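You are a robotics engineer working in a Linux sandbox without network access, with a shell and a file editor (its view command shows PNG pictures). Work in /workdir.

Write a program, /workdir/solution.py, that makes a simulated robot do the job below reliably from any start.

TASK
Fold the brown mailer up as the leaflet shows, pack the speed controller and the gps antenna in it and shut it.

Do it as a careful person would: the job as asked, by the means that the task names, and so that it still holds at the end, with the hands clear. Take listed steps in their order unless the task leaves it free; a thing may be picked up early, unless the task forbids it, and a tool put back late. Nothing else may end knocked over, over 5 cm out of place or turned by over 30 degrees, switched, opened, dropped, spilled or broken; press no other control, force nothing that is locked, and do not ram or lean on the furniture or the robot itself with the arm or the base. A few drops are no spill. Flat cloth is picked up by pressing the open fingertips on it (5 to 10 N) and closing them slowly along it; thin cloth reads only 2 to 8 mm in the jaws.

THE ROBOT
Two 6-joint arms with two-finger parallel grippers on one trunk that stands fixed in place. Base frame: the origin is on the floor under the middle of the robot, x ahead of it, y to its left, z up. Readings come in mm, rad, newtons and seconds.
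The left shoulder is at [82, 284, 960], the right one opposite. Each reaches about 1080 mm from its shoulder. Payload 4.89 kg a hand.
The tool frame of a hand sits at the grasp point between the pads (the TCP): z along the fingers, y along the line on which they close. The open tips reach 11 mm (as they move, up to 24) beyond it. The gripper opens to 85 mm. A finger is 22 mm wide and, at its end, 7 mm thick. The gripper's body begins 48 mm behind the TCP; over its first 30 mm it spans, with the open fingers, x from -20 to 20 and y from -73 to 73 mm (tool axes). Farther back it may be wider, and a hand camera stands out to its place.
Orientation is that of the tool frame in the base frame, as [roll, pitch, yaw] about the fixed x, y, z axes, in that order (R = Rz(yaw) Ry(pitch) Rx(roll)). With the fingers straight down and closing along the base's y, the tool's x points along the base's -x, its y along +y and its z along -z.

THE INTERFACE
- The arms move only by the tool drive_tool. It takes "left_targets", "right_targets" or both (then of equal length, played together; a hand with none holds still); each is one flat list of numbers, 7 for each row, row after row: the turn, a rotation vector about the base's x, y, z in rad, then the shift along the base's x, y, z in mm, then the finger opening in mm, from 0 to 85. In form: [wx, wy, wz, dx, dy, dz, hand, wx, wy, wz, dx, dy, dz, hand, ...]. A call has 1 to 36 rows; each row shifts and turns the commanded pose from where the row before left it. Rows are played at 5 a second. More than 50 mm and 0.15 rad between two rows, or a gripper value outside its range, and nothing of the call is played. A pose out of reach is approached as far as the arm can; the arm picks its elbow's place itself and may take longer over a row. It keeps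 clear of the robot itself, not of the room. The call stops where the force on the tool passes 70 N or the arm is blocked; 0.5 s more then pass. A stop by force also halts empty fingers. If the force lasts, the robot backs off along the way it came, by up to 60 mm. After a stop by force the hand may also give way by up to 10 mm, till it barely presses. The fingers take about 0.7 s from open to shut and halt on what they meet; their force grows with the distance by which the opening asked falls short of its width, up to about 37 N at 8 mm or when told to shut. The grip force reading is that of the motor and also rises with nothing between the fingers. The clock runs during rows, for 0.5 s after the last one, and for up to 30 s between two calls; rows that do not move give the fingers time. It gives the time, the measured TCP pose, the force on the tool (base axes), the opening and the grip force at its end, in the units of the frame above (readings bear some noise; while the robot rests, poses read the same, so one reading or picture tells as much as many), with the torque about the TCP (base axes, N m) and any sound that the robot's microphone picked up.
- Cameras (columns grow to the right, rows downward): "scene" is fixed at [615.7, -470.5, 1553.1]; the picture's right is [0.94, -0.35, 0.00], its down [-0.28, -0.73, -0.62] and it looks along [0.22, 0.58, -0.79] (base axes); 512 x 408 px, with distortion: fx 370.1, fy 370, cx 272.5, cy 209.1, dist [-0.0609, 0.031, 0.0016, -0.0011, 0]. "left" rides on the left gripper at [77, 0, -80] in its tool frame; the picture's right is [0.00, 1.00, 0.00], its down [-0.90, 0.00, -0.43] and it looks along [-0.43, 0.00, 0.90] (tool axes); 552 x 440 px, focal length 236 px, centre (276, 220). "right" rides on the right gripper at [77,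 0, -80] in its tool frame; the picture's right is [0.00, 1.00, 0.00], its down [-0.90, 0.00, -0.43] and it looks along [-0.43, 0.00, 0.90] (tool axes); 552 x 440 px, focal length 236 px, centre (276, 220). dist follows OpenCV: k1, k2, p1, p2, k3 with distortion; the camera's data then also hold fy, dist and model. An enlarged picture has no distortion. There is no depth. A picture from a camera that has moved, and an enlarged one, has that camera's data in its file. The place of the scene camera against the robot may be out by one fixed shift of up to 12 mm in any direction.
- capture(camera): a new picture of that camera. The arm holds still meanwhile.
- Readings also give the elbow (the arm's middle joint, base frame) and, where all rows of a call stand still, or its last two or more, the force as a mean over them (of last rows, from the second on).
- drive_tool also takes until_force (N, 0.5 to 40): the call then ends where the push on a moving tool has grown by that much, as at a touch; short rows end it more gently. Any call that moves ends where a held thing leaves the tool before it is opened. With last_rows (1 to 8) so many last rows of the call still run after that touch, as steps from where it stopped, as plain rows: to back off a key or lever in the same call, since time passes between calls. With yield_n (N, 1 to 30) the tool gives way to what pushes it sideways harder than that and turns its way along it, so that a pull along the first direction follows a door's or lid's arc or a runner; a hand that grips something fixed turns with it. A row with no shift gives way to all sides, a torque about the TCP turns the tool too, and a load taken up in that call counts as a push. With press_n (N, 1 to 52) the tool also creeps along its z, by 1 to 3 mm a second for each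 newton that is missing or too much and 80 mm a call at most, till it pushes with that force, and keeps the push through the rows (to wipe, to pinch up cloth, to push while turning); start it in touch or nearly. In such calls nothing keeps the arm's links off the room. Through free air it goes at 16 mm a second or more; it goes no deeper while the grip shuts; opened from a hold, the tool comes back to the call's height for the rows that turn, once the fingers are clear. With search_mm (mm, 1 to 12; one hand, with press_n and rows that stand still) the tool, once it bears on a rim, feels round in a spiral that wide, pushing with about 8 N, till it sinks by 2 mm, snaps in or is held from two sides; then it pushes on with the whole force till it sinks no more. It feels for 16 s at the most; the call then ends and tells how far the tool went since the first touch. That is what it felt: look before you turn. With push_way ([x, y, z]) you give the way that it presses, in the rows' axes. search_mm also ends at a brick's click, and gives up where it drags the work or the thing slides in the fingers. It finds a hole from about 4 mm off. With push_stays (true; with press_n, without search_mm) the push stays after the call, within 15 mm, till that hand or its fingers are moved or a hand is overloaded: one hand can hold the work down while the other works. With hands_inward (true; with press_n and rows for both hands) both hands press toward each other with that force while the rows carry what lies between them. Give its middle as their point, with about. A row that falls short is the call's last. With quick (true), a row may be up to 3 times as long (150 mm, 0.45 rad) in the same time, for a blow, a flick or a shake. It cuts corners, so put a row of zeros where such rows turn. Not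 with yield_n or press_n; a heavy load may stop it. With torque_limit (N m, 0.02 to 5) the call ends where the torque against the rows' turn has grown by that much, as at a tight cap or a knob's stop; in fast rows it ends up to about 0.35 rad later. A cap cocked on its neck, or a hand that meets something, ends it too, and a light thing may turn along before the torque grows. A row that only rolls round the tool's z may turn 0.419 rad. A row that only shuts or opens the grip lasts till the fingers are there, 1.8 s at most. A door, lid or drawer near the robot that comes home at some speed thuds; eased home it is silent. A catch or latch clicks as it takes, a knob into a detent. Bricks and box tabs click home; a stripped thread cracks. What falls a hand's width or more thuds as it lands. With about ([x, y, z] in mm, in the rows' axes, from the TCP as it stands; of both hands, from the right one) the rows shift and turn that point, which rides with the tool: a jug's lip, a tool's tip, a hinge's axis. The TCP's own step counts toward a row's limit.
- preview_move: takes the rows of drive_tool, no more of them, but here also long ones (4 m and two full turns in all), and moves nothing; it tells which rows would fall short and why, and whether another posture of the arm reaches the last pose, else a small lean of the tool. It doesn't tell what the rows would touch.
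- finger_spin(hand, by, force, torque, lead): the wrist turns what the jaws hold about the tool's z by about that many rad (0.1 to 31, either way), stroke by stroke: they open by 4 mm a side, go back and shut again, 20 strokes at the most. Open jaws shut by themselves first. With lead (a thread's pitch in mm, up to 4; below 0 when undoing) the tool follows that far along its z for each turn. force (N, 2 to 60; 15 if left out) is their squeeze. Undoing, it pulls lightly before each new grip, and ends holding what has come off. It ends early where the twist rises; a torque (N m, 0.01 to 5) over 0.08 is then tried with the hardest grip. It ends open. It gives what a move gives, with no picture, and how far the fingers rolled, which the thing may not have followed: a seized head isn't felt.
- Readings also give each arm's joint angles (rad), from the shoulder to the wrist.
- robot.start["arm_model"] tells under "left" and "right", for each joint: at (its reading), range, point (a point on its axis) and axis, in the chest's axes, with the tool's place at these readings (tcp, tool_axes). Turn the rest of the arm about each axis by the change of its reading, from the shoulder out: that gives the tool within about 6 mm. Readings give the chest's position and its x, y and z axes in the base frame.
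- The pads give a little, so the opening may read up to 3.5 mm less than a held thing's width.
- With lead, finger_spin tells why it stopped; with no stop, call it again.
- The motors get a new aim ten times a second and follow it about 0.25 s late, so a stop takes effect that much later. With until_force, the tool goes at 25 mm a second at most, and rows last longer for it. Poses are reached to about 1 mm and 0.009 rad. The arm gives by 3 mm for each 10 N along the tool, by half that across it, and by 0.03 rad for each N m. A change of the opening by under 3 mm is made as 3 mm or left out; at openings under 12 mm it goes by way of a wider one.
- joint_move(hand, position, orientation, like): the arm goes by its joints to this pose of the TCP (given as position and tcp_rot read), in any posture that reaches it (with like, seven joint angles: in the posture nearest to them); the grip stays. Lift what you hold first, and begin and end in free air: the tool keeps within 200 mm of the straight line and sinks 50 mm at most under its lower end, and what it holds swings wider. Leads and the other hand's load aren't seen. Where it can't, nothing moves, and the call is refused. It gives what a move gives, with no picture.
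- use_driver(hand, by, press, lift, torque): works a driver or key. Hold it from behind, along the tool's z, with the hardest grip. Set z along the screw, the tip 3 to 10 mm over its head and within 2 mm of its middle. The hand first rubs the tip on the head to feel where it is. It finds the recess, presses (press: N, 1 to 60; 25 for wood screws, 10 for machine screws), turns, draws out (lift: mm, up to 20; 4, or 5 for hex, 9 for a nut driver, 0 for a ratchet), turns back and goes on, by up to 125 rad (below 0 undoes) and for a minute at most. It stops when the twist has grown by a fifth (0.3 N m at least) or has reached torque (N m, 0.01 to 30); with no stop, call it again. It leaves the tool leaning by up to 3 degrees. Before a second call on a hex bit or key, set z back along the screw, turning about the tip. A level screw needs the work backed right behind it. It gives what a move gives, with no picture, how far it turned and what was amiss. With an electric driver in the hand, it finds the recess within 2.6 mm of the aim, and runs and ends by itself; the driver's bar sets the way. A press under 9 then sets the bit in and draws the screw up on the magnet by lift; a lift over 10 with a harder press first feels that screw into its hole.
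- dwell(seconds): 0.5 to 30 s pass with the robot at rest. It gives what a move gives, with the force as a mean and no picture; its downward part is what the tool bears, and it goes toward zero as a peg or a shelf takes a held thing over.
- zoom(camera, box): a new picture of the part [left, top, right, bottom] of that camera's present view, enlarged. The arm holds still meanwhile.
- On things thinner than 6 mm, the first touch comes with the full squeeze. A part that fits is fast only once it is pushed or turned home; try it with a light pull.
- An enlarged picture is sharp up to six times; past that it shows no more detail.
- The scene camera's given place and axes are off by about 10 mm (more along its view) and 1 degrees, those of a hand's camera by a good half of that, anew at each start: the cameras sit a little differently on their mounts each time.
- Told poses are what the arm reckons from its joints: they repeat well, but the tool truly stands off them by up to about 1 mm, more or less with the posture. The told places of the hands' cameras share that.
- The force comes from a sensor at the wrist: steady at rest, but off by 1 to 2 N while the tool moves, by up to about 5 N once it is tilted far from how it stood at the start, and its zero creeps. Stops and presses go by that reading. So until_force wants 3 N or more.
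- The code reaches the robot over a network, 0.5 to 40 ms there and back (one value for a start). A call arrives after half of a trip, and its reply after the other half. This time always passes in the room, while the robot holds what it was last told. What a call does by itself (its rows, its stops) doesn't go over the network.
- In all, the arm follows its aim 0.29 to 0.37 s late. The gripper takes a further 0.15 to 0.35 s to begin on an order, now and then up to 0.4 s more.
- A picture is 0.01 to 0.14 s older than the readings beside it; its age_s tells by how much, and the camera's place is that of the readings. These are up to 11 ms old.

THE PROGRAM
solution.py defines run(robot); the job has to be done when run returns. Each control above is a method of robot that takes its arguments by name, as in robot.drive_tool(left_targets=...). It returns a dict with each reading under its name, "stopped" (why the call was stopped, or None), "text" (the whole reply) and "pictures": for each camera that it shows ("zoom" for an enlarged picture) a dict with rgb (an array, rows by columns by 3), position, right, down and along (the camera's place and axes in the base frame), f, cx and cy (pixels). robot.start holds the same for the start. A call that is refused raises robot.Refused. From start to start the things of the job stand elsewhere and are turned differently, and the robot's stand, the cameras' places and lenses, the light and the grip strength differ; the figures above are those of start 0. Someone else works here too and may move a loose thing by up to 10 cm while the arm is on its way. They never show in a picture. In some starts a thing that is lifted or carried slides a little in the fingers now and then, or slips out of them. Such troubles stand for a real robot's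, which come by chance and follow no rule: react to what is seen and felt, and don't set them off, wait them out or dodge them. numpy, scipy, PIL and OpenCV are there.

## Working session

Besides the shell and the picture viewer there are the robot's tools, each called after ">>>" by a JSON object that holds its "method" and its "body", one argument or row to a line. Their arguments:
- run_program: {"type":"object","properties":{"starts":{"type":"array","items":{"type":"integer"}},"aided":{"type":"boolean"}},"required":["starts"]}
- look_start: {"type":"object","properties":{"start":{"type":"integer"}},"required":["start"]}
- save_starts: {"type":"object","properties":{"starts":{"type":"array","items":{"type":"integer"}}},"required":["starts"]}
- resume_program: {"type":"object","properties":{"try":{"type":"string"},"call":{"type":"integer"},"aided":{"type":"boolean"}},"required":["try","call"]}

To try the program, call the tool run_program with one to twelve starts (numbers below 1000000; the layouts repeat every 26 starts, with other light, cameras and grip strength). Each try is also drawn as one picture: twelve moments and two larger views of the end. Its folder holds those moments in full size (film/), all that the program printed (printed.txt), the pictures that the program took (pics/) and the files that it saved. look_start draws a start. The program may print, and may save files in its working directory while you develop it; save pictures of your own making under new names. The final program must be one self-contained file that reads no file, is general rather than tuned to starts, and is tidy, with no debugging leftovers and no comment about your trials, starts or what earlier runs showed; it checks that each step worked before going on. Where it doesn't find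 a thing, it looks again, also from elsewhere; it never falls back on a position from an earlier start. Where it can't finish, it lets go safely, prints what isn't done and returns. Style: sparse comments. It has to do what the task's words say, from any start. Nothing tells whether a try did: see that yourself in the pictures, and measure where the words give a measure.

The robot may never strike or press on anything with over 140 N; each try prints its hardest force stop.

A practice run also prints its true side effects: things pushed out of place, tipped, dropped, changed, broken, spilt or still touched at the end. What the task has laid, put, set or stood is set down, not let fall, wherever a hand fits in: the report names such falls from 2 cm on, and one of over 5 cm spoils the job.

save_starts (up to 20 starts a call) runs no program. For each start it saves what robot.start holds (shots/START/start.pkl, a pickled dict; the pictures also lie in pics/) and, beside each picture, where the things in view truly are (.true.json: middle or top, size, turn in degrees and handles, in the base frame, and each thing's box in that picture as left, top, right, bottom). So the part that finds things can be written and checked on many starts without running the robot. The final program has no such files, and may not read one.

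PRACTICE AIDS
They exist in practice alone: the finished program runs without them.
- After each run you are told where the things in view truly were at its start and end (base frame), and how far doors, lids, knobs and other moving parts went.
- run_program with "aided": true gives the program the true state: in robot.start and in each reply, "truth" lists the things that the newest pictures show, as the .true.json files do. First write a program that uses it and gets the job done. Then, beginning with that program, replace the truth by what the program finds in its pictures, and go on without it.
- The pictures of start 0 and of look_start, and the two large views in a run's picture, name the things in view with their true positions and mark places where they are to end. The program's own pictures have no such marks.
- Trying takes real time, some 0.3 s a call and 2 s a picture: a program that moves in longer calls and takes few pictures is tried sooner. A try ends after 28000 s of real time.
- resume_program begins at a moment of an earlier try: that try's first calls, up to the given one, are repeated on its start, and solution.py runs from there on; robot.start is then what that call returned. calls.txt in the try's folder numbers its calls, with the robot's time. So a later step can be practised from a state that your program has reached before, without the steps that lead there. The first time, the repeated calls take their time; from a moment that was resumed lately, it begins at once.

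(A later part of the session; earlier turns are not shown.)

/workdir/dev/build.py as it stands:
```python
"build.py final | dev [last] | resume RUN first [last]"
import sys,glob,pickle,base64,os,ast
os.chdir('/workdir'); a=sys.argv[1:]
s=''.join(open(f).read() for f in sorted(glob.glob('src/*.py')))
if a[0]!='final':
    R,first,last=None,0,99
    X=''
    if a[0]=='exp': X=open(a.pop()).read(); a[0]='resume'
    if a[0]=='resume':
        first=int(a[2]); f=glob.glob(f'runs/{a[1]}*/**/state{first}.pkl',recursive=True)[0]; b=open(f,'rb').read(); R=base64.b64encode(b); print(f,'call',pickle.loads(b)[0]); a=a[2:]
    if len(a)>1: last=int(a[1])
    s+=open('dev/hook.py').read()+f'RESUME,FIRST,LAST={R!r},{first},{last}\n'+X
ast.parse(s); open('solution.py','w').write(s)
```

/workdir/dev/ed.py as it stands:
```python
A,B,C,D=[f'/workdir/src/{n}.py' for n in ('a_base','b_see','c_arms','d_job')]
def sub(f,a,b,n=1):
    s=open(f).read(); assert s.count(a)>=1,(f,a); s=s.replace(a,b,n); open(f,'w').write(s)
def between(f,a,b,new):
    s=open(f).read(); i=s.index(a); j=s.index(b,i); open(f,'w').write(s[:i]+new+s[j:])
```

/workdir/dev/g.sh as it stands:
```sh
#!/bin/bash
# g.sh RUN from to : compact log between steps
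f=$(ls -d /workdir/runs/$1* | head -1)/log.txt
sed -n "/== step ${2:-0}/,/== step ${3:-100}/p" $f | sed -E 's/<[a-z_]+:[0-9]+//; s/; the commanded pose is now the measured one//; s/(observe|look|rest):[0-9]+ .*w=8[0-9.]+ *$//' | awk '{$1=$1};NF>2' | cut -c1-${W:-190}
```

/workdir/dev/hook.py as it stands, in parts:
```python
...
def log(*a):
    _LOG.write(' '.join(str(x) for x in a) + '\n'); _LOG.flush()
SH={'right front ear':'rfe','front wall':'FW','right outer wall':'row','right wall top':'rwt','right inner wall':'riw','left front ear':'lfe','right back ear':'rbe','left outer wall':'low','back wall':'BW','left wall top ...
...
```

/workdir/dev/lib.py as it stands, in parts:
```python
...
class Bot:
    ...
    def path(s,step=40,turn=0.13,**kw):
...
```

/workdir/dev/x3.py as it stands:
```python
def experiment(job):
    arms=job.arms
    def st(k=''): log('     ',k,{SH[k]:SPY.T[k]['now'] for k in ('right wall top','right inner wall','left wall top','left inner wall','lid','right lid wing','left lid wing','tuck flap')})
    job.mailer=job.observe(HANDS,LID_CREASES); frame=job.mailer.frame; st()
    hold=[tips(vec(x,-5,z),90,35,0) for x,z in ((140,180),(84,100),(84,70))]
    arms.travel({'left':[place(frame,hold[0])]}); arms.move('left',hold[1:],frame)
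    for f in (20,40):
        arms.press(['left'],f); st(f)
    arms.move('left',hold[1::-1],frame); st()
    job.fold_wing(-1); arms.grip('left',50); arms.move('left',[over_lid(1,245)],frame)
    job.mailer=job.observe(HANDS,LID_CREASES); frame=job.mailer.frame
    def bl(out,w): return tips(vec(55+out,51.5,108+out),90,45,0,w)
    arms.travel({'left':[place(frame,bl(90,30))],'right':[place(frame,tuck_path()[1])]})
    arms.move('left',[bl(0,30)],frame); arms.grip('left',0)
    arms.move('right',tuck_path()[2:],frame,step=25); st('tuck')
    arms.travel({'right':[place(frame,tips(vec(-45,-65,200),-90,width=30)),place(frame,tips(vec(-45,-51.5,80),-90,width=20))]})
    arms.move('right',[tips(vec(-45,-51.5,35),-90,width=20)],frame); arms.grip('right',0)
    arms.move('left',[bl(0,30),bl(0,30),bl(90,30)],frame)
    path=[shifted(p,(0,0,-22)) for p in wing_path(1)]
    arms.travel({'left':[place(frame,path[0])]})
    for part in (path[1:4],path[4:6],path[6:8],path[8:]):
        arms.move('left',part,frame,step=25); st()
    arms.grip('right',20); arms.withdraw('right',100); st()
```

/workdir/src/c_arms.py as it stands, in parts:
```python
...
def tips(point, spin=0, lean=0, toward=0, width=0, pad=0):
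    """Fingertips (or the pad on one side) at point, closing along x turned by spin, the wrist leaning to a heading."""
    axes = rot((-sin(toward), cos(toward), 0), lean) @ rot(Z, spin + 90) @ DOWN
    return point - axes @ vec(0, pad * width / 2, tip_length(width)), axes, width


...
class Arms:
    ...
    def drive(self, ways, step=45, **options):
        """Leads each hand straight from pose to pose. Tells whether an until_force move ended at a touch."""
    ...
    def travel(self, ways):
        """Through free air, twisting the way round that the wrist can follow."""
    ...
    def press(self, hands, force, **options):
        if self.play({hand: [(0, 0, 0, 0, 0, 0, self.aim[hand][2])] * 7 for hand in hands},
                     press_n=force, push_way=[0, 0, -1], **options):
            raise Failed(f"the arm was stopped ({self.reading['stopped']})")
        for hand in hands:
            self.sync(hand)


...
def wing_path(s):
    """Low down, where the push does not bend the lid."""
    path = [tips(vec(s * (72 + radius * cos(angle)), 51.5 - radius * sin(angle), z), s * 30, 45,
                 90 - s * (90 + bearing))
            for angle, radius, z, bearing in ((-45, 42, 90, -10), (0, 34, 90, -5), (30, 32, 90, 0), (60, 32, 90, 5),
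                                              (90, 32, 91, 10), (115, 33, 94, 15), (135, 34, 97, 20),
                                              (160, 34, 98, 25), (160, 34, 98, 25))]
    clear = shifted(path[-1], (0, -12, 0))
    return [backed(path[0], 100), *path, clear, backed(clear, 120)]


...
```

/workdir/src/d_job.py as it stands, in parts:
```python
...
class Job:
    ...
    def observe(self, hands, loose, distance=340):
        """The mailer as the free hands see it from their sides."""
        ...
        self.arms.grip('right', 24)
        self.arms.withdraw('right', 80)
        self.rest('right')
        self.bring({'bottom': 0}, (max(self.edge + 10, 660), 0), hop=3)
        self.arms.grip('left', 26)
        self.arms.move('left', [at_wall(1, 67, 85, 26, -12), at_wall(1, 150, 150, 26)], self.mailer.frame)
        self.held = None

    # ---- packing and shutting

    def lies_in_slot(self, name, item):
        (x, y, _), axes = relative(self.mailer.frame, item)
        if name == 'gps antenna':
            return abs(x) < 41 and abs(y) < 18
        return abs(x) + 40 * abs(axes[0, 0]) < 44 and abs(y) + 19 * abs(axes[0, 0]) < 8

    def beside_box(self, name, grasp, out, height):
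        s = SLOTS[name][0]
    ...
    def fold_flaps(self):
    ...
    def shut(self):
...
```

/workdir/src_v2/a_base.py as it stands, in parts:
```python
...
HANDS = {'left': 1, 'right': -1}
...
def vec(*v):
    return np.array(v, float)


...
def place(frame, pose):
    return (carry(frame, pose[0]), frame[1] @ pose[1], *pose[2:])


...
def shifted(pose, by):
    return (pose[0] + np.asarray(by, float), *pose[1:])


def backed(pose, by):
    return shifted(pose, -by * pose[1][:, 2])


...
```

```bash
cd /workdir && W=150 dev/g.sh 043 6
```

```text
== step 6 fold the flaps of the lid after call 0 edge 581.3316334820632
[1] 356s observe:678 lF=[ 0 1 -1] w=84.8 rF=[ 0 -1 0] w=85.1 M(715 -1 741 y92 t0) rfe=89 row=90 rwt=82 riw=97 low=90 lwt=80 liw=99 lbe=89 spe[714, 33,
[3] capture rbe=89
SEE[3] observe:680 2 714.5 -0.5 y92.4 a=0.90 {'lid': -1, 'tuck': 0, ('wing', 1): 2, ('wing', -1): -2} err [-0.5 0.5 0.4]
SEE[3] observe:683 2 714.5 -0.4 y92.4 a=0.90 {'lid': -1, 'tuck': 0, ('wing', 1): 2, ('wing', -1): -2} err [-0.5 0.6 0.4]
[4] 358s sweep:1049 lF=[ 0 1 -1] w=29.7 rF=[0 0 0] w=0.0 FW=89 BW=89
[5] 362s sweep:1050 lF=[ 0 1 -1] w=29.7
[6] 364s sweep:1050 lF=[ 0 1 -1] w=2.6
[7] 367s sweep:1051 rF=[ 0 0 -1] w=0.0 M(715 0 741 y92 t0) TF=56
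[8] 369s sweep:1052 lF=[ 0 1 -1] w=30.0
[9] 370s sweep:1053 lF=[ 0 0 -2] w=30.0
SEE[12] observe:680 2 714.1 0.1 y92.6 a=0.97 {'lid': 0, 'tuck': 57, ('wing', 1): 0, ('wing', -1): -2} err [-0.9 0.1 0.6]
[13] 375s sweep:1049 lF=[ 0 0 -2] w=0.0 rF=[0 0 0] w=22.4 lfe=89
[14] 379s sweep:1050 rF=[ 0 -1 0] w=22.4 M(714 0 741 y92 t0)
[15] 380s sweep:1050 rF=[0 0 0] w=2.6
[16] 385s sweep:1051 lF=[ 0 0 -1] w=0.0 M(714 0 742 y93 t0) rw=82
[17] 386s sweep:1052 rF=[ 0 -1 0] w=22.1 M(714 0 741 y93 t0)
[18] 388s sweep:1053 rF=[1 0 0] w=22.1 TF=54
SEE[21] observe:680 2 713.2 -0.5 y93.1 a=0.89 {'lid': -2, 'tuck': 56, ('wing', 1): 83, ('wing', -1): -2} err [-0.8 -0.5 0.1]
[22] 394s sweep:1049 lF=[0 0 0] w=22.1 rF=[0 0 0] w=0.0
[23] 398s sweep:1050 lF=[0 0 0] w=22.1
[24] 399s sweep:1050 lF=[ 0 -1 0] w=2.6 M(713 -1 742 y93 t0) spe[711, 33, 751]
[25] 404s sweep:1051 rF=[-1 0 -1] w=0.0 M(713 -1 741 y93 t0) lw=82
[26] 405s sweep:1052 lF=[0 0 0] w=22.1
[27] 407s sweep:1053 lF=[ 0 0 -1] w=22.1
SEE[30] observe:680 2 712.5 -1.5 y93.6 a=0.84 {'lid': -2, 'tuck': 56, ('wing', 1): 82, ('wing', -1): 74} err [-0.5 -0.5 0.6]
== step 7 shut the lid after call 30 edge 581.3316334820632
[31] 412s shut:1075 lF=[ 0 1 -1] w=0.0
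[32] 413s shut:1076 lF=[ 0 1 -1] w=0.0
[33] 415s shut:1077 lF=[-1 1 6] w=0.0
[34] 417s shut:1078 rF=[ 0 -1 -1] w=36.3
[35] 420s shut:1079 rF=[ 6 -1 6] w=35.3 M(718 -1 742 y95 t0) rwt=94 riw=85 BW=91 lwt=95 liw=85 lw=88 LID=42 rw=89 TF=120 spe[715, 32, 751] gps[721, -3
[36] 424s shut:1081 rF=[-1 -5 6] w=38.0 M(715 -2 741 y94 t0) LID=69 TF=110 spe[713, 31, 751] gps[717, -38, 751]
[37] 426s shut:1082 rF=[ 1 -1 2] w=34.0 M(715 -3 741 y94 t0) LID=91 TF=89 !! stopped in row 7 (right hand): the held thing left the tool
[38] 428s shut:1087 rF=[ 0 -1 0] w=37.3
[39] 429s shut:1088 lF=[ 0 0 -1] w=0.0
SEE[42] observe:680 2 714.7 -3.8 y94.2 a=0.88 {'lid': 89, 'tuck': 90, ('wing', 1): 90, ('wing', -1): 90} err [-0.3 -0.8 0.2]
END 42 430.8
```

```bash
cd /workdir && python3 - <<'EOF'
exec(open('/workdir/dev/ed.py').read())
sub(C,'''                                              (90, 32, 91, 10), (115, 33, 94, 15), (135, 34, 97, 20),
                                              (160, 34, 98, 25), (160, 34, 98, 25))]
    clear = shifted(path[-1], (0, -12, 0))
    return [backed(path[0], 100), *path, clear, backed(clear, 120)]
''','''                                              (90, 32, 91, 10), (115, 33, 94, 15), (135, 34, 97, 20),
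                                              (160, 34, 98, 25))]
    clear = shifted(path[-1], (0, -12, 0))
    return [backed(path[0], 100), *path, *path[-1:] * 7, clear, backed(clear, 120)]
''')
sub(C,'"""Low down, where the push does not bend the lid."""','"""Pushes low down, where it does not bend the lid, and waits for the crease to set."""')
sub(D,'''    # ---- packing and shutting
''','''    def press_tabs_home(self):
        arms = self.arms
        self.mailer = self.observe(HANDS, {'lid': 6})
        ways = {hand: [place(self.mailer.frame, tips(vec(s * x, -8, z), 90, 12, 90 - 90 * s))
                       for x, z in ((120, 150), (80, 95), (80, 70))] for hand, s in HANDS.items()}
        arms.travel({hand: way[:2] for hand, way in ways.items()})
        arms.drive({hand: way[2:] for hand, way in ways.items()})
        arms.press(HANDS, 20)
        arms.drive({hand: way[1::-1] for hand, way in ways.items()})

    # ---- packing and shutting
''')
open('dev/x3.py','w').write('''def experiment(job):
    arms=job.arms
    def st(k=''): log('     ',k,{SH[k]:SPY.T[k]['now'] for k in ('right wall top','right inner wall','left wall top','left inner wall','lid','right lid wing','left lid wing','tuck flap')})
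    job.press_tabs_home(); st()
    job.fold_flaps(); st()
    job.shut(); st()
''')
EOF
python3 dev/build.py exp 041_start23 6 dev/x3.py
```

```text
runs/041_start23/state6.pkl call 173
```

>>> {"method": "resume_program", "body": {
  "try": "041_start23",
  "call": 173,
  "aided": true
}}

```text
start 23: the program ran to its end; ended at 449 s after 50 calls; force stops 0; side effects: none; picture: runs/044_start23/film.png
truly, at the start (base frame, mm): brown mailer middle [732.0, -55.0, 741.0], turned -127.0 degrees; speed controller middle [842.0, 370.0, 748.0], turned 103.0 degrees; brown mailer inside top [735.0, -58.0, 743.0], turned -127.0 degrees; gps antenna middle [670.0, -286.0, 748.0], turned -105.0 degrees; brown mailer right inner wall middle [624.0, -197.0, 741.0], turned to -0.0 degrees (shut 90.0, open 0.0); brown mailer right wall top middle [643.0, -172.0, 741.0], turned to -0.0 degrees (shut 90.0, open 0.0); brown mailer right back ear middle [733.0, -185.0, 741.0], turned to 0.0 degrees (shut 90.0, open 0.0); brown mailer right outer wall middle [663.0, -145.0, 741.0], turned to -0.0 degrees (shut 90.0, open 0.0); brown mailer left front ear middle [730.0, 74.0, 741.0], turned to -0.0 degrees (shut 90.0, open 0.0); brown mailer right lid wing middle [803.0, -227.0, 741.0], turned to 0.0 degrees (shut 90.0, open 0.0); brown mailer right front ear middle [606.0, -89.0, 741.0], turned to -0.0 degrees (shut 90.0, open 0.0); brown mailer left inner wall middle [839.0, 86.0, 741.0], turned to -0.0 degrees (shut 90.0, open 0.0); brown mailer left wall top middle [820.0, 61.0, 741.0], turned to -0.0 degrees (shut 90.0, open 0.0); brown mailer left outer wall middle [800.0, 35.0, 741.0], turned to -0.0 degrees (shut 90.0, open 0.0); brown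 mailer front wall middle [667.0, -7.0, 741.0], turned to 0.0 degrees (shut 90.0, open 0.0); brown mailer back wall middle [796.0, -105.0, 741.0], turned to -0.0 degrees (shut 90.0, open 0.0)
truly, at the end (base frame, mm): brown mailer right wall top middle [710.0, 78.0, 801.0], turned to 83.7 degrees (shut 90.0, open 0.0); brown mailer left wall top middle [717.0, -82.0, 801.0], turned to 82.8 degrees (shut 90.0, open 0.0); brown mailer right lid wing middle [710.0, 70.0, 778.0], turned to 88.9 degrees (shut 90.0, open 0.0); brown mailer left lid wing middle [716.0, -75.0, 778.0], turned to 89.0 degrees (shut 90.0, open 0.0); brown mailer right outer wall middle [710.0, 81.0, 771.0], turned to 89.6 degrees (shut 90.0, open 0.0); brown mailer right inner wall middle [710.0, 74.0, 773.0], turned to 95.6 degrees (shut 90.0, open 0.0); brown mailer left outer wall middle [717.0, -86.0, 771.0], turned to 89.6 degrees (shut 90.0, open 0.0); brown mailer left inner wall middle [717.0, -79.0, 773.0], turned to 96.5 degrees (shut 90.0, open 0.0); brown mailer lid middle [713.0, -2.0, 799.0], turned to 90.4 degrees (shut 90.0, open 0.0); brown mailer back wall middle [663.0, -5.0, 771.0], turned to 91.2 degrees (shut 90.0, open 0.0); brown mailer front wall middle [766.0, 0.0, 771.0], turned to 89.2 degrees (shut 90.0, open 0.0); leaflet middle [1113.0, -115.0, 873.0], turned -105.0 degrees
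truly, parts that move: brown mailer right inner wall turns from 90 (shut) to 0 (open) degrees: -0 at the start, -0 to 97.4 on the way, 95.6 at the end; brown mailer right wall top turns from 90 (shut) to 0 (open) degrees: -0 at the start, -0 to 83.7 on the way, 83.7 at the end; brown mailer right back ear turns from 90 (shut) to 0 (open) degrees: 0 at the start, 0 to 89.5 on the way, 89.4 at the end; brown mailer right outer wall turns from 90 (shut) to 0 (open) degrees: -0 at the start, -0 to 90.4 on the way, 89.6 at the end; brown mailer left front ear turns from 90 (shut) to 0 (open) degrees: -0 at the start, -0 to 89.5 on the way, 89.4 at the end; brown mailer right lid wing turns from 90 (shut) to 0 (open) degrees: 0 at the start, 0 to 89.1 on the way, 88.9 at the end; brown mailer right front ear turns from 90 (shut) to 0 (open) degrees: -0 at the start, -0 to 89.5 on the way, 89.4 at the end; brown mailer left inner wall turns from 90 (shut) to 0 (open) degrees: -0 at the start, -0 to 99 on the way, 96.5 at the end
The mailer is packed and shut.
```

```bash
cd /workdir && W=170 dev/g.sh 044 99 | grep -v "sweep:1...[ lrF=]*\[[-0-9 ]*\] w=[0-9.]*$"
```

```text
== step 99 exp after call 0 edge 581.3316334820632
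[1] 356s observe:678 lF=[ 0 1 -1] w=84.8 rF=[0 0 0] w=85.1 M(715 -1 741 y92 t0) rfe=89 row=90 rwt=82 riw=97 low=90 lwt=80 liw=99 lbe=89 spe[714, 33, 751] gps[716, -36, 75
[3] capture rbe=89
SEE[3] observe:680 2 714.8 -1.5 y92.0 a=0.88 {'lid': -1} err [-0.2 -0.5 -0. ]
SEE[3] observe:683 2 714.4 -0.9 y91.9 a=0.90 {'lid': -1} err [-0.6 0.1 -0.1]
[4] 362s press_tabs_home:990 lF=[0 0 0] w=0.0 rF=[ 0 -1 0] w=0.0 lfe=89
[5] 363s press_tabs_home:991 lF=[0 0 0] w=0.0 rF=[ 0 -1 0] w=0.0
[6] 365s press_tabs_home:992 lF=[-3 0 21] w=0.0 rF=[-4 -1 19] w=0.0 lwt=82 liw=97
[7] 366s press_tabs_home:993 lF=[ 0 0 -1] w=0.0 rF=[0 0 0] w=0.0
{'rwt': 83.1, 'riw': 96.1, 'lwt': 82.5, 'liw': 96.7, 'LID': -0.1, 'rw': 0.4, 'lw': -1.2, 'TF': 0.2}
SEE[10] observe:680 2 714.8 -1.2 y92.4 a=0.89 {'lid': -2, 'tuck': 0, ('wing', 1): 1, ('wing', -1): -2} err [-0.2 -0.2 0.4]
[11] 374s sweep:1059 lF=[ 0 1 -1] w=30.4 rF=[ 0 0 -1] w=0.0 FW=89 BW=89
[13] 380s sweep:1060 lF=[-1 1 -1] w=2.6 M(715 0 741 y92 t0)
[14] 383s sweep:1061 rF=[ 0 0 -1] w=0.0 M(715 0 742 y92 t0) TF=56
[15] 384s sweep:1062 lF=[ 0 1 -1] w=30.0 M(715 0 741 y92 t0)
SEE[19] observe:680 2 714.7 -1.0 y92.5 a=0.92 {'lid': 0, 'tuck': 57, ('wing', 1): 0, ('wing', -1): -2} err [-0.3 -1. 0.5]
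[20] 390s sweep:1059 lF=[ 0 0 -1] w=0.0 rF=[ 0 -1 0] w=22.1
[22] 396s sweep:1060 rF=[0 0 0] w=2.6 M(715 0 742 y92 t0)
[23] 402s sweep:1061 lF=[ 0 0 -1] w=0.0 M(714 -1 742 y92 t0) rw=89
[24] 403s sweep:1062 rF=[0 0 0] w=22.1 M(714 -1 741 y93 t0)
SEE[28] observe:680 2 713.8 -1.1 y92.9 a=0.89 {'lid': -2, 'tuck': 58, ('wing', 1): 88, ('wing', -1): -2} err [-0.2 -0.1 -0.1]
[29] 410s sweep:1059 lF=[0 0 0] w=22.4 rF=[ 0 -1 0] w=0.0
[30] 414s sweep:1060 lF=[0 0 0] w=22.4 M(714 -1 741 y92 t0)
[31] 416s sweep:1060 lF=[0 0 0] w=2.6 M(713 -1 742 y93 t0)
[32] 422s sweep:1061 rF=[ 0 1 -1] w=0.0 M(714 -1 742 y93 t0) rwt=84 riw=96 lw=88
[33] 423s sweep:1062 lF=[0 0 0] w=22.1 M(714 -1 741 y93 t0)
[34] 425s sweep:1063 lF=[0 0 0] w=22.1 TF=54
SEE[37] observe:680 2 713.2 -1.8 y93.1 a=0.87 {'lid': -2, 'tuck': 56, ('wing', 1): 87, ('wing', -1): 79} err [-0.8 -0.8 0.1]
{'rwt': 83.5, 'riw': 95.7, 'lwt': 82.7, 'liw': 96.5, 'LID': -1.3, 'rw': 88.8, 'lw': 87.9, 'TF': 53.7}
[38] 429s shut:1085 lF=[ 0 0 -1] w=0.0
[39] 431s shut:1086 lF=[0 0 0] w=0.0
[40] 433s shut:1087 lF=[-1 1 6] w=0.0
[41] 434s shut:1088 rF=[ 0 -1 -1] w=36.3
[42] 438s shut:1089 rF=[4 0 5] w=36.3 LID=48 TF=114
[43] 441s shut:1091 rF=[ 0 -2 5] w=37.0 M(713 -1 741 y93 t0) LID=72 TF=103
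[44] 443s shut:1092 rF=[1 0 1] w=35.3 BW=91 LID=90 TF=89 spe[712, 32, 751] !! stopped in row 6 (right hand): the held thing left the tool
[45] 444s shut:1092 rF=[-2 -2 4] w=35.3
[46] 445s shut:1097 rF=[ 0 -1 -1] w=35.3 M(714 -2 741 y93 t0) gps[715, -38, 751]
[47] 447s shut:1098 lF=[ 0 0 -2] w=0.0
SEE[50] observe:680 2 713.5 -3.3 y93.2 a=0.89 {'lid': 89, 'tuck': 90, ('wing', 1): 90, ('wing', -1): 90} err [-0.5 -1.3 0.2]
{'rwt': 83.7, 'riw': 95.6, 'lwt': 82.8, 'liw': 96.5, 'LID': 90.4, 'rw': 88.9, 'lw': 89.0, 'TF': 89.2}
END 50 448.5
```

```bash
cd /workdir && wc -l src/*.py
```

```text
  162 src/a_base.py
  205 src/b_see.py
  232 src/c_arms.py
  540 src/d_job.py
 1139 total
```

```bash
cd /workdir && cat src/a_base.py src/b_see.py
```

```text
"""Folds the mailer, packs the speed controller and the GPS antenna in it and shuts it.

Lengths are in mm, angles in degrees. A frame is (origin, axes), a pose is (TCP, tool axes, opening).
The mailer's frame lies under the middle of its bottom panel, with y toward the lid and z up.
"""
import re

import cv2
import numpy as np
from scipy.optimize import least_squares
from scipy.spatial.transform import Rotation

TABLE = 740.0
HANDS = {'left': 1, 'right': -1}
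HAND_ON = {1: 'left', -1: 'right'}
DOWN = np.diag([-1.0, 1.0, -1.0])
X, Y, Z = np.eye(3)
ORIGIN = (np.zeros(3), np.eye(3))


class Failed(Exception):
    pass


def vec(*v):
    return np.array(v, float)


def norm(v):
    return float(np.linalg.norm(v))


def sin(deg):
    return np.sin(np.radians(deg))


def cos(deg):
    return np.cos(np.radians(deg))


def wrap(deg):
    return (deg + 180) % 360 - 180


def rot(axis, deg):
    return cv2.Rodrigues(np.radians(deg) * np.asarray(axis, float))[0]


def heading(v):
    return np.degrees(np.arctan2(v[1], v[0]))


def flat(x, y, yaw):
    return vec(x, y, TABLE), rot(Z, yaw)


def carry(frame, points):
    return np.asarray(points, float) @ frame[1].T + frame[0]


def place(frame, pose):
    return (carry(frame, pose[0]), frame[1] @ pose[1], *pose[2:])


def relative(frame, pose):
    return (frame[1].T @ (pose[0] - frame[0]), frame[1].T @ pose[1], *pose[2:])


def shifted(pose, by):
    return (pose[0] + np.asarray(by, float), *pose[1:])


def backed(pose, by):
    return shifted(pose, -by * pose[1][:, 2])


def opened(pose, width):
    return (*pose[:2], width)


def swung(pose, point, axis, deg):
    turn = rot(axis, deg)
    return (point + turn @ (pose[0] - point), turn @ pose[1], *pose[2:])


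# ---------------------------------------------------------------- the mailer's shape

CARD = 3.0
FRONT = vec(0, -51.5, 1.5)
BACK = vec(0, 51.5, 1.5)
MIDDLE = vec(0, 51.5, 0)


def make_panels():
    """name: (parent, point on the crease, its axis, outline in the flat blank)"""
    def both(half):
        return half + [(-x, y) for x, y in half[::-1]]

    panels = {
        'bottom': (None, BACK, -X, both([(83.3, -51.5), (83.3, 51.5)])),
        'front': ('bottom', FRONT, -X, both([(80, -51.5), (80, -109.5)])),
        'back': ('bottom', BACK, X, both([(80, 51.5), (80, 110.4)])),
        'lid': ('back', vec(0, 110.4, 1.5), X, both([(72, 110.4), (72, 210.2)])),
        'tuck': ('lid', vec(0, 210.2, 1.5), X, both([(67, 210.2), (67, 244), (61.5, 254.5), (50, 260.7)]))}
    ear = [(80, 54.5), (122, 54.5), (126, 58), (126, 92), (102, 106.3), (80, 107.4)]
    wing = [(72, 111), (80, 113), (97, 123), (110, 137), (121, 154), (121, 184.5), (72, 201.5)]
    for s in (1, -1):
        for name, parent, crease, outline in (
                ('front ear', 'front', 80, [(x, -y) for x, y in ear]),
                ('back ear', 'back', 80, ear),
                ('outer', 'bottom', 83.3, [(83.3, -52), (142.3, -52), (142.3, 52), (83.3, 52)]),
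                ('top', ('outer', s), 142.3, [(142.3, -48), (149, -48), (149, 48), (142.3, 48)]),
                ('inner', ('top', s), 149, [(149, -48), (204.6, -45), (204.6, 45), (149, 48)]),
                ('wing', 'lid', 72, wing)):
            panels[name, s] = (parent, vec(s * crease, 0, 1.5), -s * Y, [(s * x, y) for x, y in outline])
    return panels


def along_rim(corners):
    points = []
    for face in np.split(corners, 2):
        for a, b in zip(face, np.roll(face, 1, 0)):
            n = max(1, round(norm(b - a) / 4))
            points.append(a + np.outer((np.arange(n) + 0.5) / n, b - a))
    return np.vstack(points)


PANELS = make_panels()
CORNERS = {name: np.array([(x, y, z) for z in (0, CARD) for x, y in p[3]]) for name, p in PANELS.items()}
RIMS = {name: along_rim(corners) for name, corners in CORNERS.items()}


class Mailer:
    """A place on the table and the angle of each crease; 'bottom' is the tilt about the back crease."""

    def __init__(self, x, y, yaw, folds=()):
        self.x, self.y, self.yaw, self.folds = x, y, yaw, dict(folds)
        self.frame = flat(x, y, yaw)
        self.middle = carry(self.frame, MIDDLE)
        self.panel = {None: self.frame}
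        for name, (parent, point, axis, _) in PANELS.items():
            self.panel[name] = self.panel[parent]
            if self.folds.get(name):
                self.panel[name] = place(self.panel[parent], swung(ORIGIN, point, axis, self.folds[name]))

    @staticmethod
    def around(middle, yaw, folds=()):
        return Mailer(*(middle[:2] - (rot(Z, yaw) @ MIDDLE)[:2]), yaw, folds)

    def moved(self, dx, dy, turn):
        return Mailer.around(self.middle + (dx, dy, 0), self.yaw + turn, self.folds)

    def folded(self, folds):
        return Mailer(self.x, self.y, self.yaw, {**self.folds, **folds})

    def slabs(self):
        return [carry(self.panel[name], corners) for name, corners in CORNERS.items()]

    def rim(self):
        return np.vstack([carry(self.panel[name], points) for name, points in RIMS.items()])


# ---------------------------------------------------------------- seeing

ITEMS = {'speed controller': ('left', 38.0), 'gps antenna': ('right', 52.0)}
ITEM_HEIGHT = 16.0
EDGE_BAND = 12.0


def sample(image, uv):
    uv = np.asarray(uv, np.float32)
    grid = uv.reshape(len(uv), -1, 2)
    return cv2.remap(image, grid[..., 0], grid[..., 1], cv2.INTER_LINEAR).reshape(uv.shape[:-1] + image.shape[2:])


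class View:
    """A hand camera's picture. card is +1 on card, -1 on anything else and 0 where it can't be told."""

    def __init__(self, picture, hand, mount):
        self.hand, self.mount = hand, mount
        self.origin = np.array(picture['position'], float)
        self.axes = np.column_stack([picture[k] for k in ('right', 'down', 'along')]).astype(float)
        self.focal, self.centre = picture['f'], vec(picture['cx'], picture['cy'])
        rgb = cv2.GaussianBlur(np.asarray(picture['rgb'], np.float32), (0, 0), 0.6) + 1
        light = rgb.mean(2)
        pale = rgb[light > np.percentile(light, 55)]
        for _ in range(3):
            white = np.median(pale, 0)
            tint = np.ptp(pale / white, axis=1)
            pale = pale[tint <= np.percentile(tint, 70)]
        self.rgb = rgb / white
        r, g, b = np.moveaxis(self.rgb, 2, 0)
        self.light = (r + g + b) / 3
        self.warm = (r - b) / (r + b + 0.04)
        self.green = (g - np.maximum(r, b)) / (g + 0.1)
        dark = ((self.light < 0.3) & (cv2.blur(self.warm, (3, 3)) < 0.12)).astype(np.uint8)
        dark = cv2.dilate(cv2.morphologyEx(dark, cv2.MORPH_OPEN, np.ones((5, 5))), np.ones((7, 7)))
        self.card = (np.clip((self.warm - 0.14) / 0.12, -1, 1) * (1 - dark)).astype(np.float32)
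        self.small = cv2.resize(self.card, None, fx=0.25, fy=0.25, interpolation=cv2.INTER_AREA)

    def pose(self, mount=None):
        mount = self.mount if mount is None else mount
        return self.origin + self.axes @ mount[:3], self.axes @ rot(mount[3:], 1)

    def project(self, points, mount=None):
        origin, axes = self.pose(mount)
        q = (points - origin) @ axes
        return self.centre + self.focal * q[..., :2] / np.maximum(q[..., 2:], 5)

    def ground(self, uv, z):
        origin, axes = self.pose()
        ray = axes @ np.append((uv - self.centre) / self.focal, 1)
        return origin + ray * (z - origin[2]) / ray[2]

    def from_above(self, image, xs, ys, z):
        grid = np.stack([*np.meshgrid(xs, ys, indexing='ij'), np.full((len(xs), len(ys)), z)], -1)
        return sample(image, self.project(grid))

    def silhouette(self, mailer, scale):
        image = np.zeros([round(n * scale) for n in self.card.shape], np.uint8)
        slabs = mailer.slabs()
        uv = (self.project(np.vstack(slabs)) + 0.5) * scale - 0.5
        uv = np.clip(uv * 16, -2e5, 2e5).astype(np.int32)
        for corners in np.split(uv, np.cumsum([len(s) for s in slabs])[:-1]):
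            cv2.fillConvexPoly(image, cv2.convexHull(corners), 1, shift=4)
        return image

    def overlap(self, mailer):
        return float((self.silhouette(mailer, 0.25) * self.small).sum())

    def outline(self, mailer, reach):
        """Rim points on the silhouette, their normals, where card really ends, and how many were looked for."""
        uv = self.project(mailer.rim())
        mask = self.silhouette(mailer, 3)
        depth = sample(cv2.distanceTransform(mask, cv2.DIST_L2, 3), uv * 3 + 1)
        soft = cv2.GaussianBlur(mask.astype(np.float32), (0, 0), 4)
        normal = np.column_stack([sample(soft, uv * 3 + 1 - d) - sample(soft, uv * 3 + 1 + d) for d in np.eye(2)])
        steep = np.linalg.norm(normal, axis=1)
        inside = ((uv > 4) & (uv < vec(*self.card.shape[::-1]) - 5)).all(1)
        index = np.flatnonzero(inside & (depth < 2.2) & (steep > 0.16))
        uv, normal = uv[index], normal[index] / steep[index, None]
        if len(index) == 0:
            return index, normal, uv, 0
        steps = np.arange(-reach - 3, reach + 3.1, 0.5)
        across = uv[:, None] + steps[:, None] * normal[:, None]
        line = sample(self.card, across)
        windows = np.lib.stride_tricks.sliding_window_view(line, 13, axis=1)
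        drop = np.minimum(windows[..., :3].mean(2), -windows[..., -3:].mean(2))
        rise = np.gradient(sample(self.rgb, across)[..., 2], axis=1).clip(1e-3)
        best = np.argmax(np.minimum(drop, 0.5) + 2 * rise[:, 6:-6] - 0.01 * np.abs(steps[6:-6]), axis=1)
        weight = rise ** 3 * (np.abs(steps - steps[6:-6][best, None]) < 1.6)
        offset = weight @ steps / weight.sum(1)
        found = drop[np.arange(len(uv)), best] > 0.4
        visible = found | (np.abs(line).min(1, where=np.abs(steps) > 1.6, initial=1) > 0.02)
        return index[found], normal[found], (uv + offset[:, None] * normal)[found], visible.sum()


def cover(views, mailer):
    return sum(view.overlap(mailer) for view in views)


def climb(views, mailer, stride, loose=()):
    """Slides, turns and folds the model till its silhouette covers the most card."""
    best = cover(views, mailer)
    while stride > 1.5:
        tries = [mailer.moved(*(step * d)) for d in np.diag([1, 1, 0.5]) for step in (stride, -stride)]
        tries += [mailer.folded({name: mailer.folds.get(name, 0) + step})
                  for name in loose for step in (stride, -stride)]
        scores = [cover(views, m) for m in tries]
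        if max(scores) > best + 1:
            best, mailer = max(scores), tries[int(np.argmax(scores))]
        else:
            stride /= 2
    return mailer


def scan(views, mailer, loose):
    """Tries each loose crease at all angles, and takes another where that covers clearly more card."""
    for name in loose:
        best = max((mailer.folded({name: angle}) for angle in range(-30, 120, 15)), key=lambda m: cover(views, m))
        if cover(views, best) > cover(views, mailer) + 10:
            mailer = best
    return mailer


def refine(views, mailer, loose=(), mounts=()):
    """Fits the place, the loose creases (name: spread) and the given camera mounts to the card's edges.

    Returns the mailer and the share of its visible outline that agrees with the pictures."""
    loose, guess = dict(loose), mailer
    spread = np.array([50, 50, 50, *loose.values(), *[8, 8, 8, 1, 1, 1] * len(mounts)], float)
    p = np.concatenate([np.zeros(3 + len(loose)), *[mounts[hand] for hand in mounts]])

    def unpack(p):
        folds = {name: guess.folds.get(name, 0) + change for name, change in zip(loose, p[3:])}
        return guess.folded(folds).moved(*p[:3]), dict(zip(mounts, p[3 + len(loose):].reshape(-1, 6)))

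    def misfit(p):
        model, mount = unpack(p)
        rim = model.rim()
        return np.concatenate([((view.project(rim[index], mount.get(view.hand)) - uv) * normal).sum(1)
                               for view, (index, normal, uv, _) in zip(views, seen)] + [p / spread])

    for reach in (10, 6, 3, 2):
        seen = [view.outline(mailer, reach) for view in views]
        if sum(len(s[0]) for s in seen) < 25:
            return guess, 0.0
        fit = least_squares(misfit, p, loss='cauchy', f_scale=reach / 4, max_nfev=15)
        p = fit.x
        mailer, mount = unpack(p)
        for hand in mounts:
            mounts[hand][:] = mount[hand]
    return mailer, (np.abs(fit.fun[:-len(p)]) < 1.5).sum() / sum(s[3] for s in seen)


def search_blank(views):
    xs, ys = np.arange(450, 1020, 5), np.arange(-640, 640, 5)
    solid = cv2.blur(sum(v.from_above(v.card, xs, ys, TABLE + CARD) for v in views).clip(-1, 1), (33, 33))
    i, j = np.unravel_index(np.argmax(solid), solid.shape)
    tries = [climb(views, Mailer.around(vec(xs[i], ys[j]), yaw), 24) for yaw in range(0, 360, 20)]
    return max(tries, key=lambda m: cover(views, m))


def find_edge(views):
    """x of the table's near edge, from the inner border of its tan edging."""
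    xs, ys = np.arange(480, 800), np.arange(-500, 500, 4)
    score = np.zeros(len(xs))
    for view in views:
        card = view.from_above(view.card, xs, ys, TABLE)
        band, beyond = np.roll(card, 5, 0), np.maximum(np.roll(card, -5, 0), np.roll(card, -15, 0))
        blue = np.gradient(view.from_above(view.rgb[..., 2], xs, ys, TABLE), axis=0)
        score += (((band > 0.5) & (beyond < -0.3)) * blue.clip(0)).sum(1)
    score[:8] = score[-16:] = 0
    near = np.abs(xs - xs[np.argmax(score)]) <= 3
    return xs[near] @ score[near] / score[near].sum() - EDGE_BAND if score.max() > 1.5 else None


def find_items(view, level=TABLE):
    """name: frame under the item's middle. Both carry a green label; the controller's lies at its +x end."""
    top, span, found = level + ITEM_HEIGHT, np.arange(-60, 60.1, 0.5), {}
    blobs = cv2.morphologyEx((view.green > 0.1).astype(np.uint8), cv2.MORPH_CLOSE, np.ones((3, 3)))
    _, _, stats, centres = cv2.connectedComponentsWithStats(blobs)
    for k in np.argsort(stats[1:, cv2.CC_STAT_AREA]) + 1:
        centre = view.ground(centres[k], top)
        if stats[k, cv2.CC_STAT_AREA] < 20 or norm(centre - view.origin) > 800:
            continue
        green, light = (view.from_above(image, centre[0] + span, centre[1] + span, top)
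                        for image in (view.green, view.light))
        offsets = np.stack(np.meshgrid(span, span, indexing='ij'), -1)
        near = np.linalg.norm(offsets, axis=2) < 27
        label = near & (green > max(0.06, 0.5 * np.percentile(green[near], 95)))
        if label.sum() < 600 or light[near].min() <= 0:
            continue
        middle, size, angle = cv2.minAreaRect(offsets[label].astype(np.float32))
        centre, axes = vec(*(centre[:2] + middle), level), rot(Z, angle + 90 * (size[0] > size[1]))
        x, y = np.moveaxis((offsets - middle) @ axes[:2, :2], 2, 0)
        beside = np.maximum(np.abs(x) - min(size) / 2, np.abs(y) - max(size) / 2)
        pale = np.median(light[(beside > 1) & (beside < 3)]) > 1.15 * np.median(light[label])
        if pale and 17 < min(size) < 24.5 and 25 < max(size) < 33:
            found['gps antenna'] = (centre, np.eye(3))
        elif 24.5 < min(size) < 32 and 30 < max(size) < 40:
            fins = [abs(np.median(light[(np.abs(x - at) < 13) & (np.abs(y) < 14)]) - 0.6) for at in (-37, 37)]
            axes = axes @ rot(Z, 180 * np.argmin(fins))
            found['speed controller'] = (centre - 25 * axes[:, 0], axes)
    return found
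```

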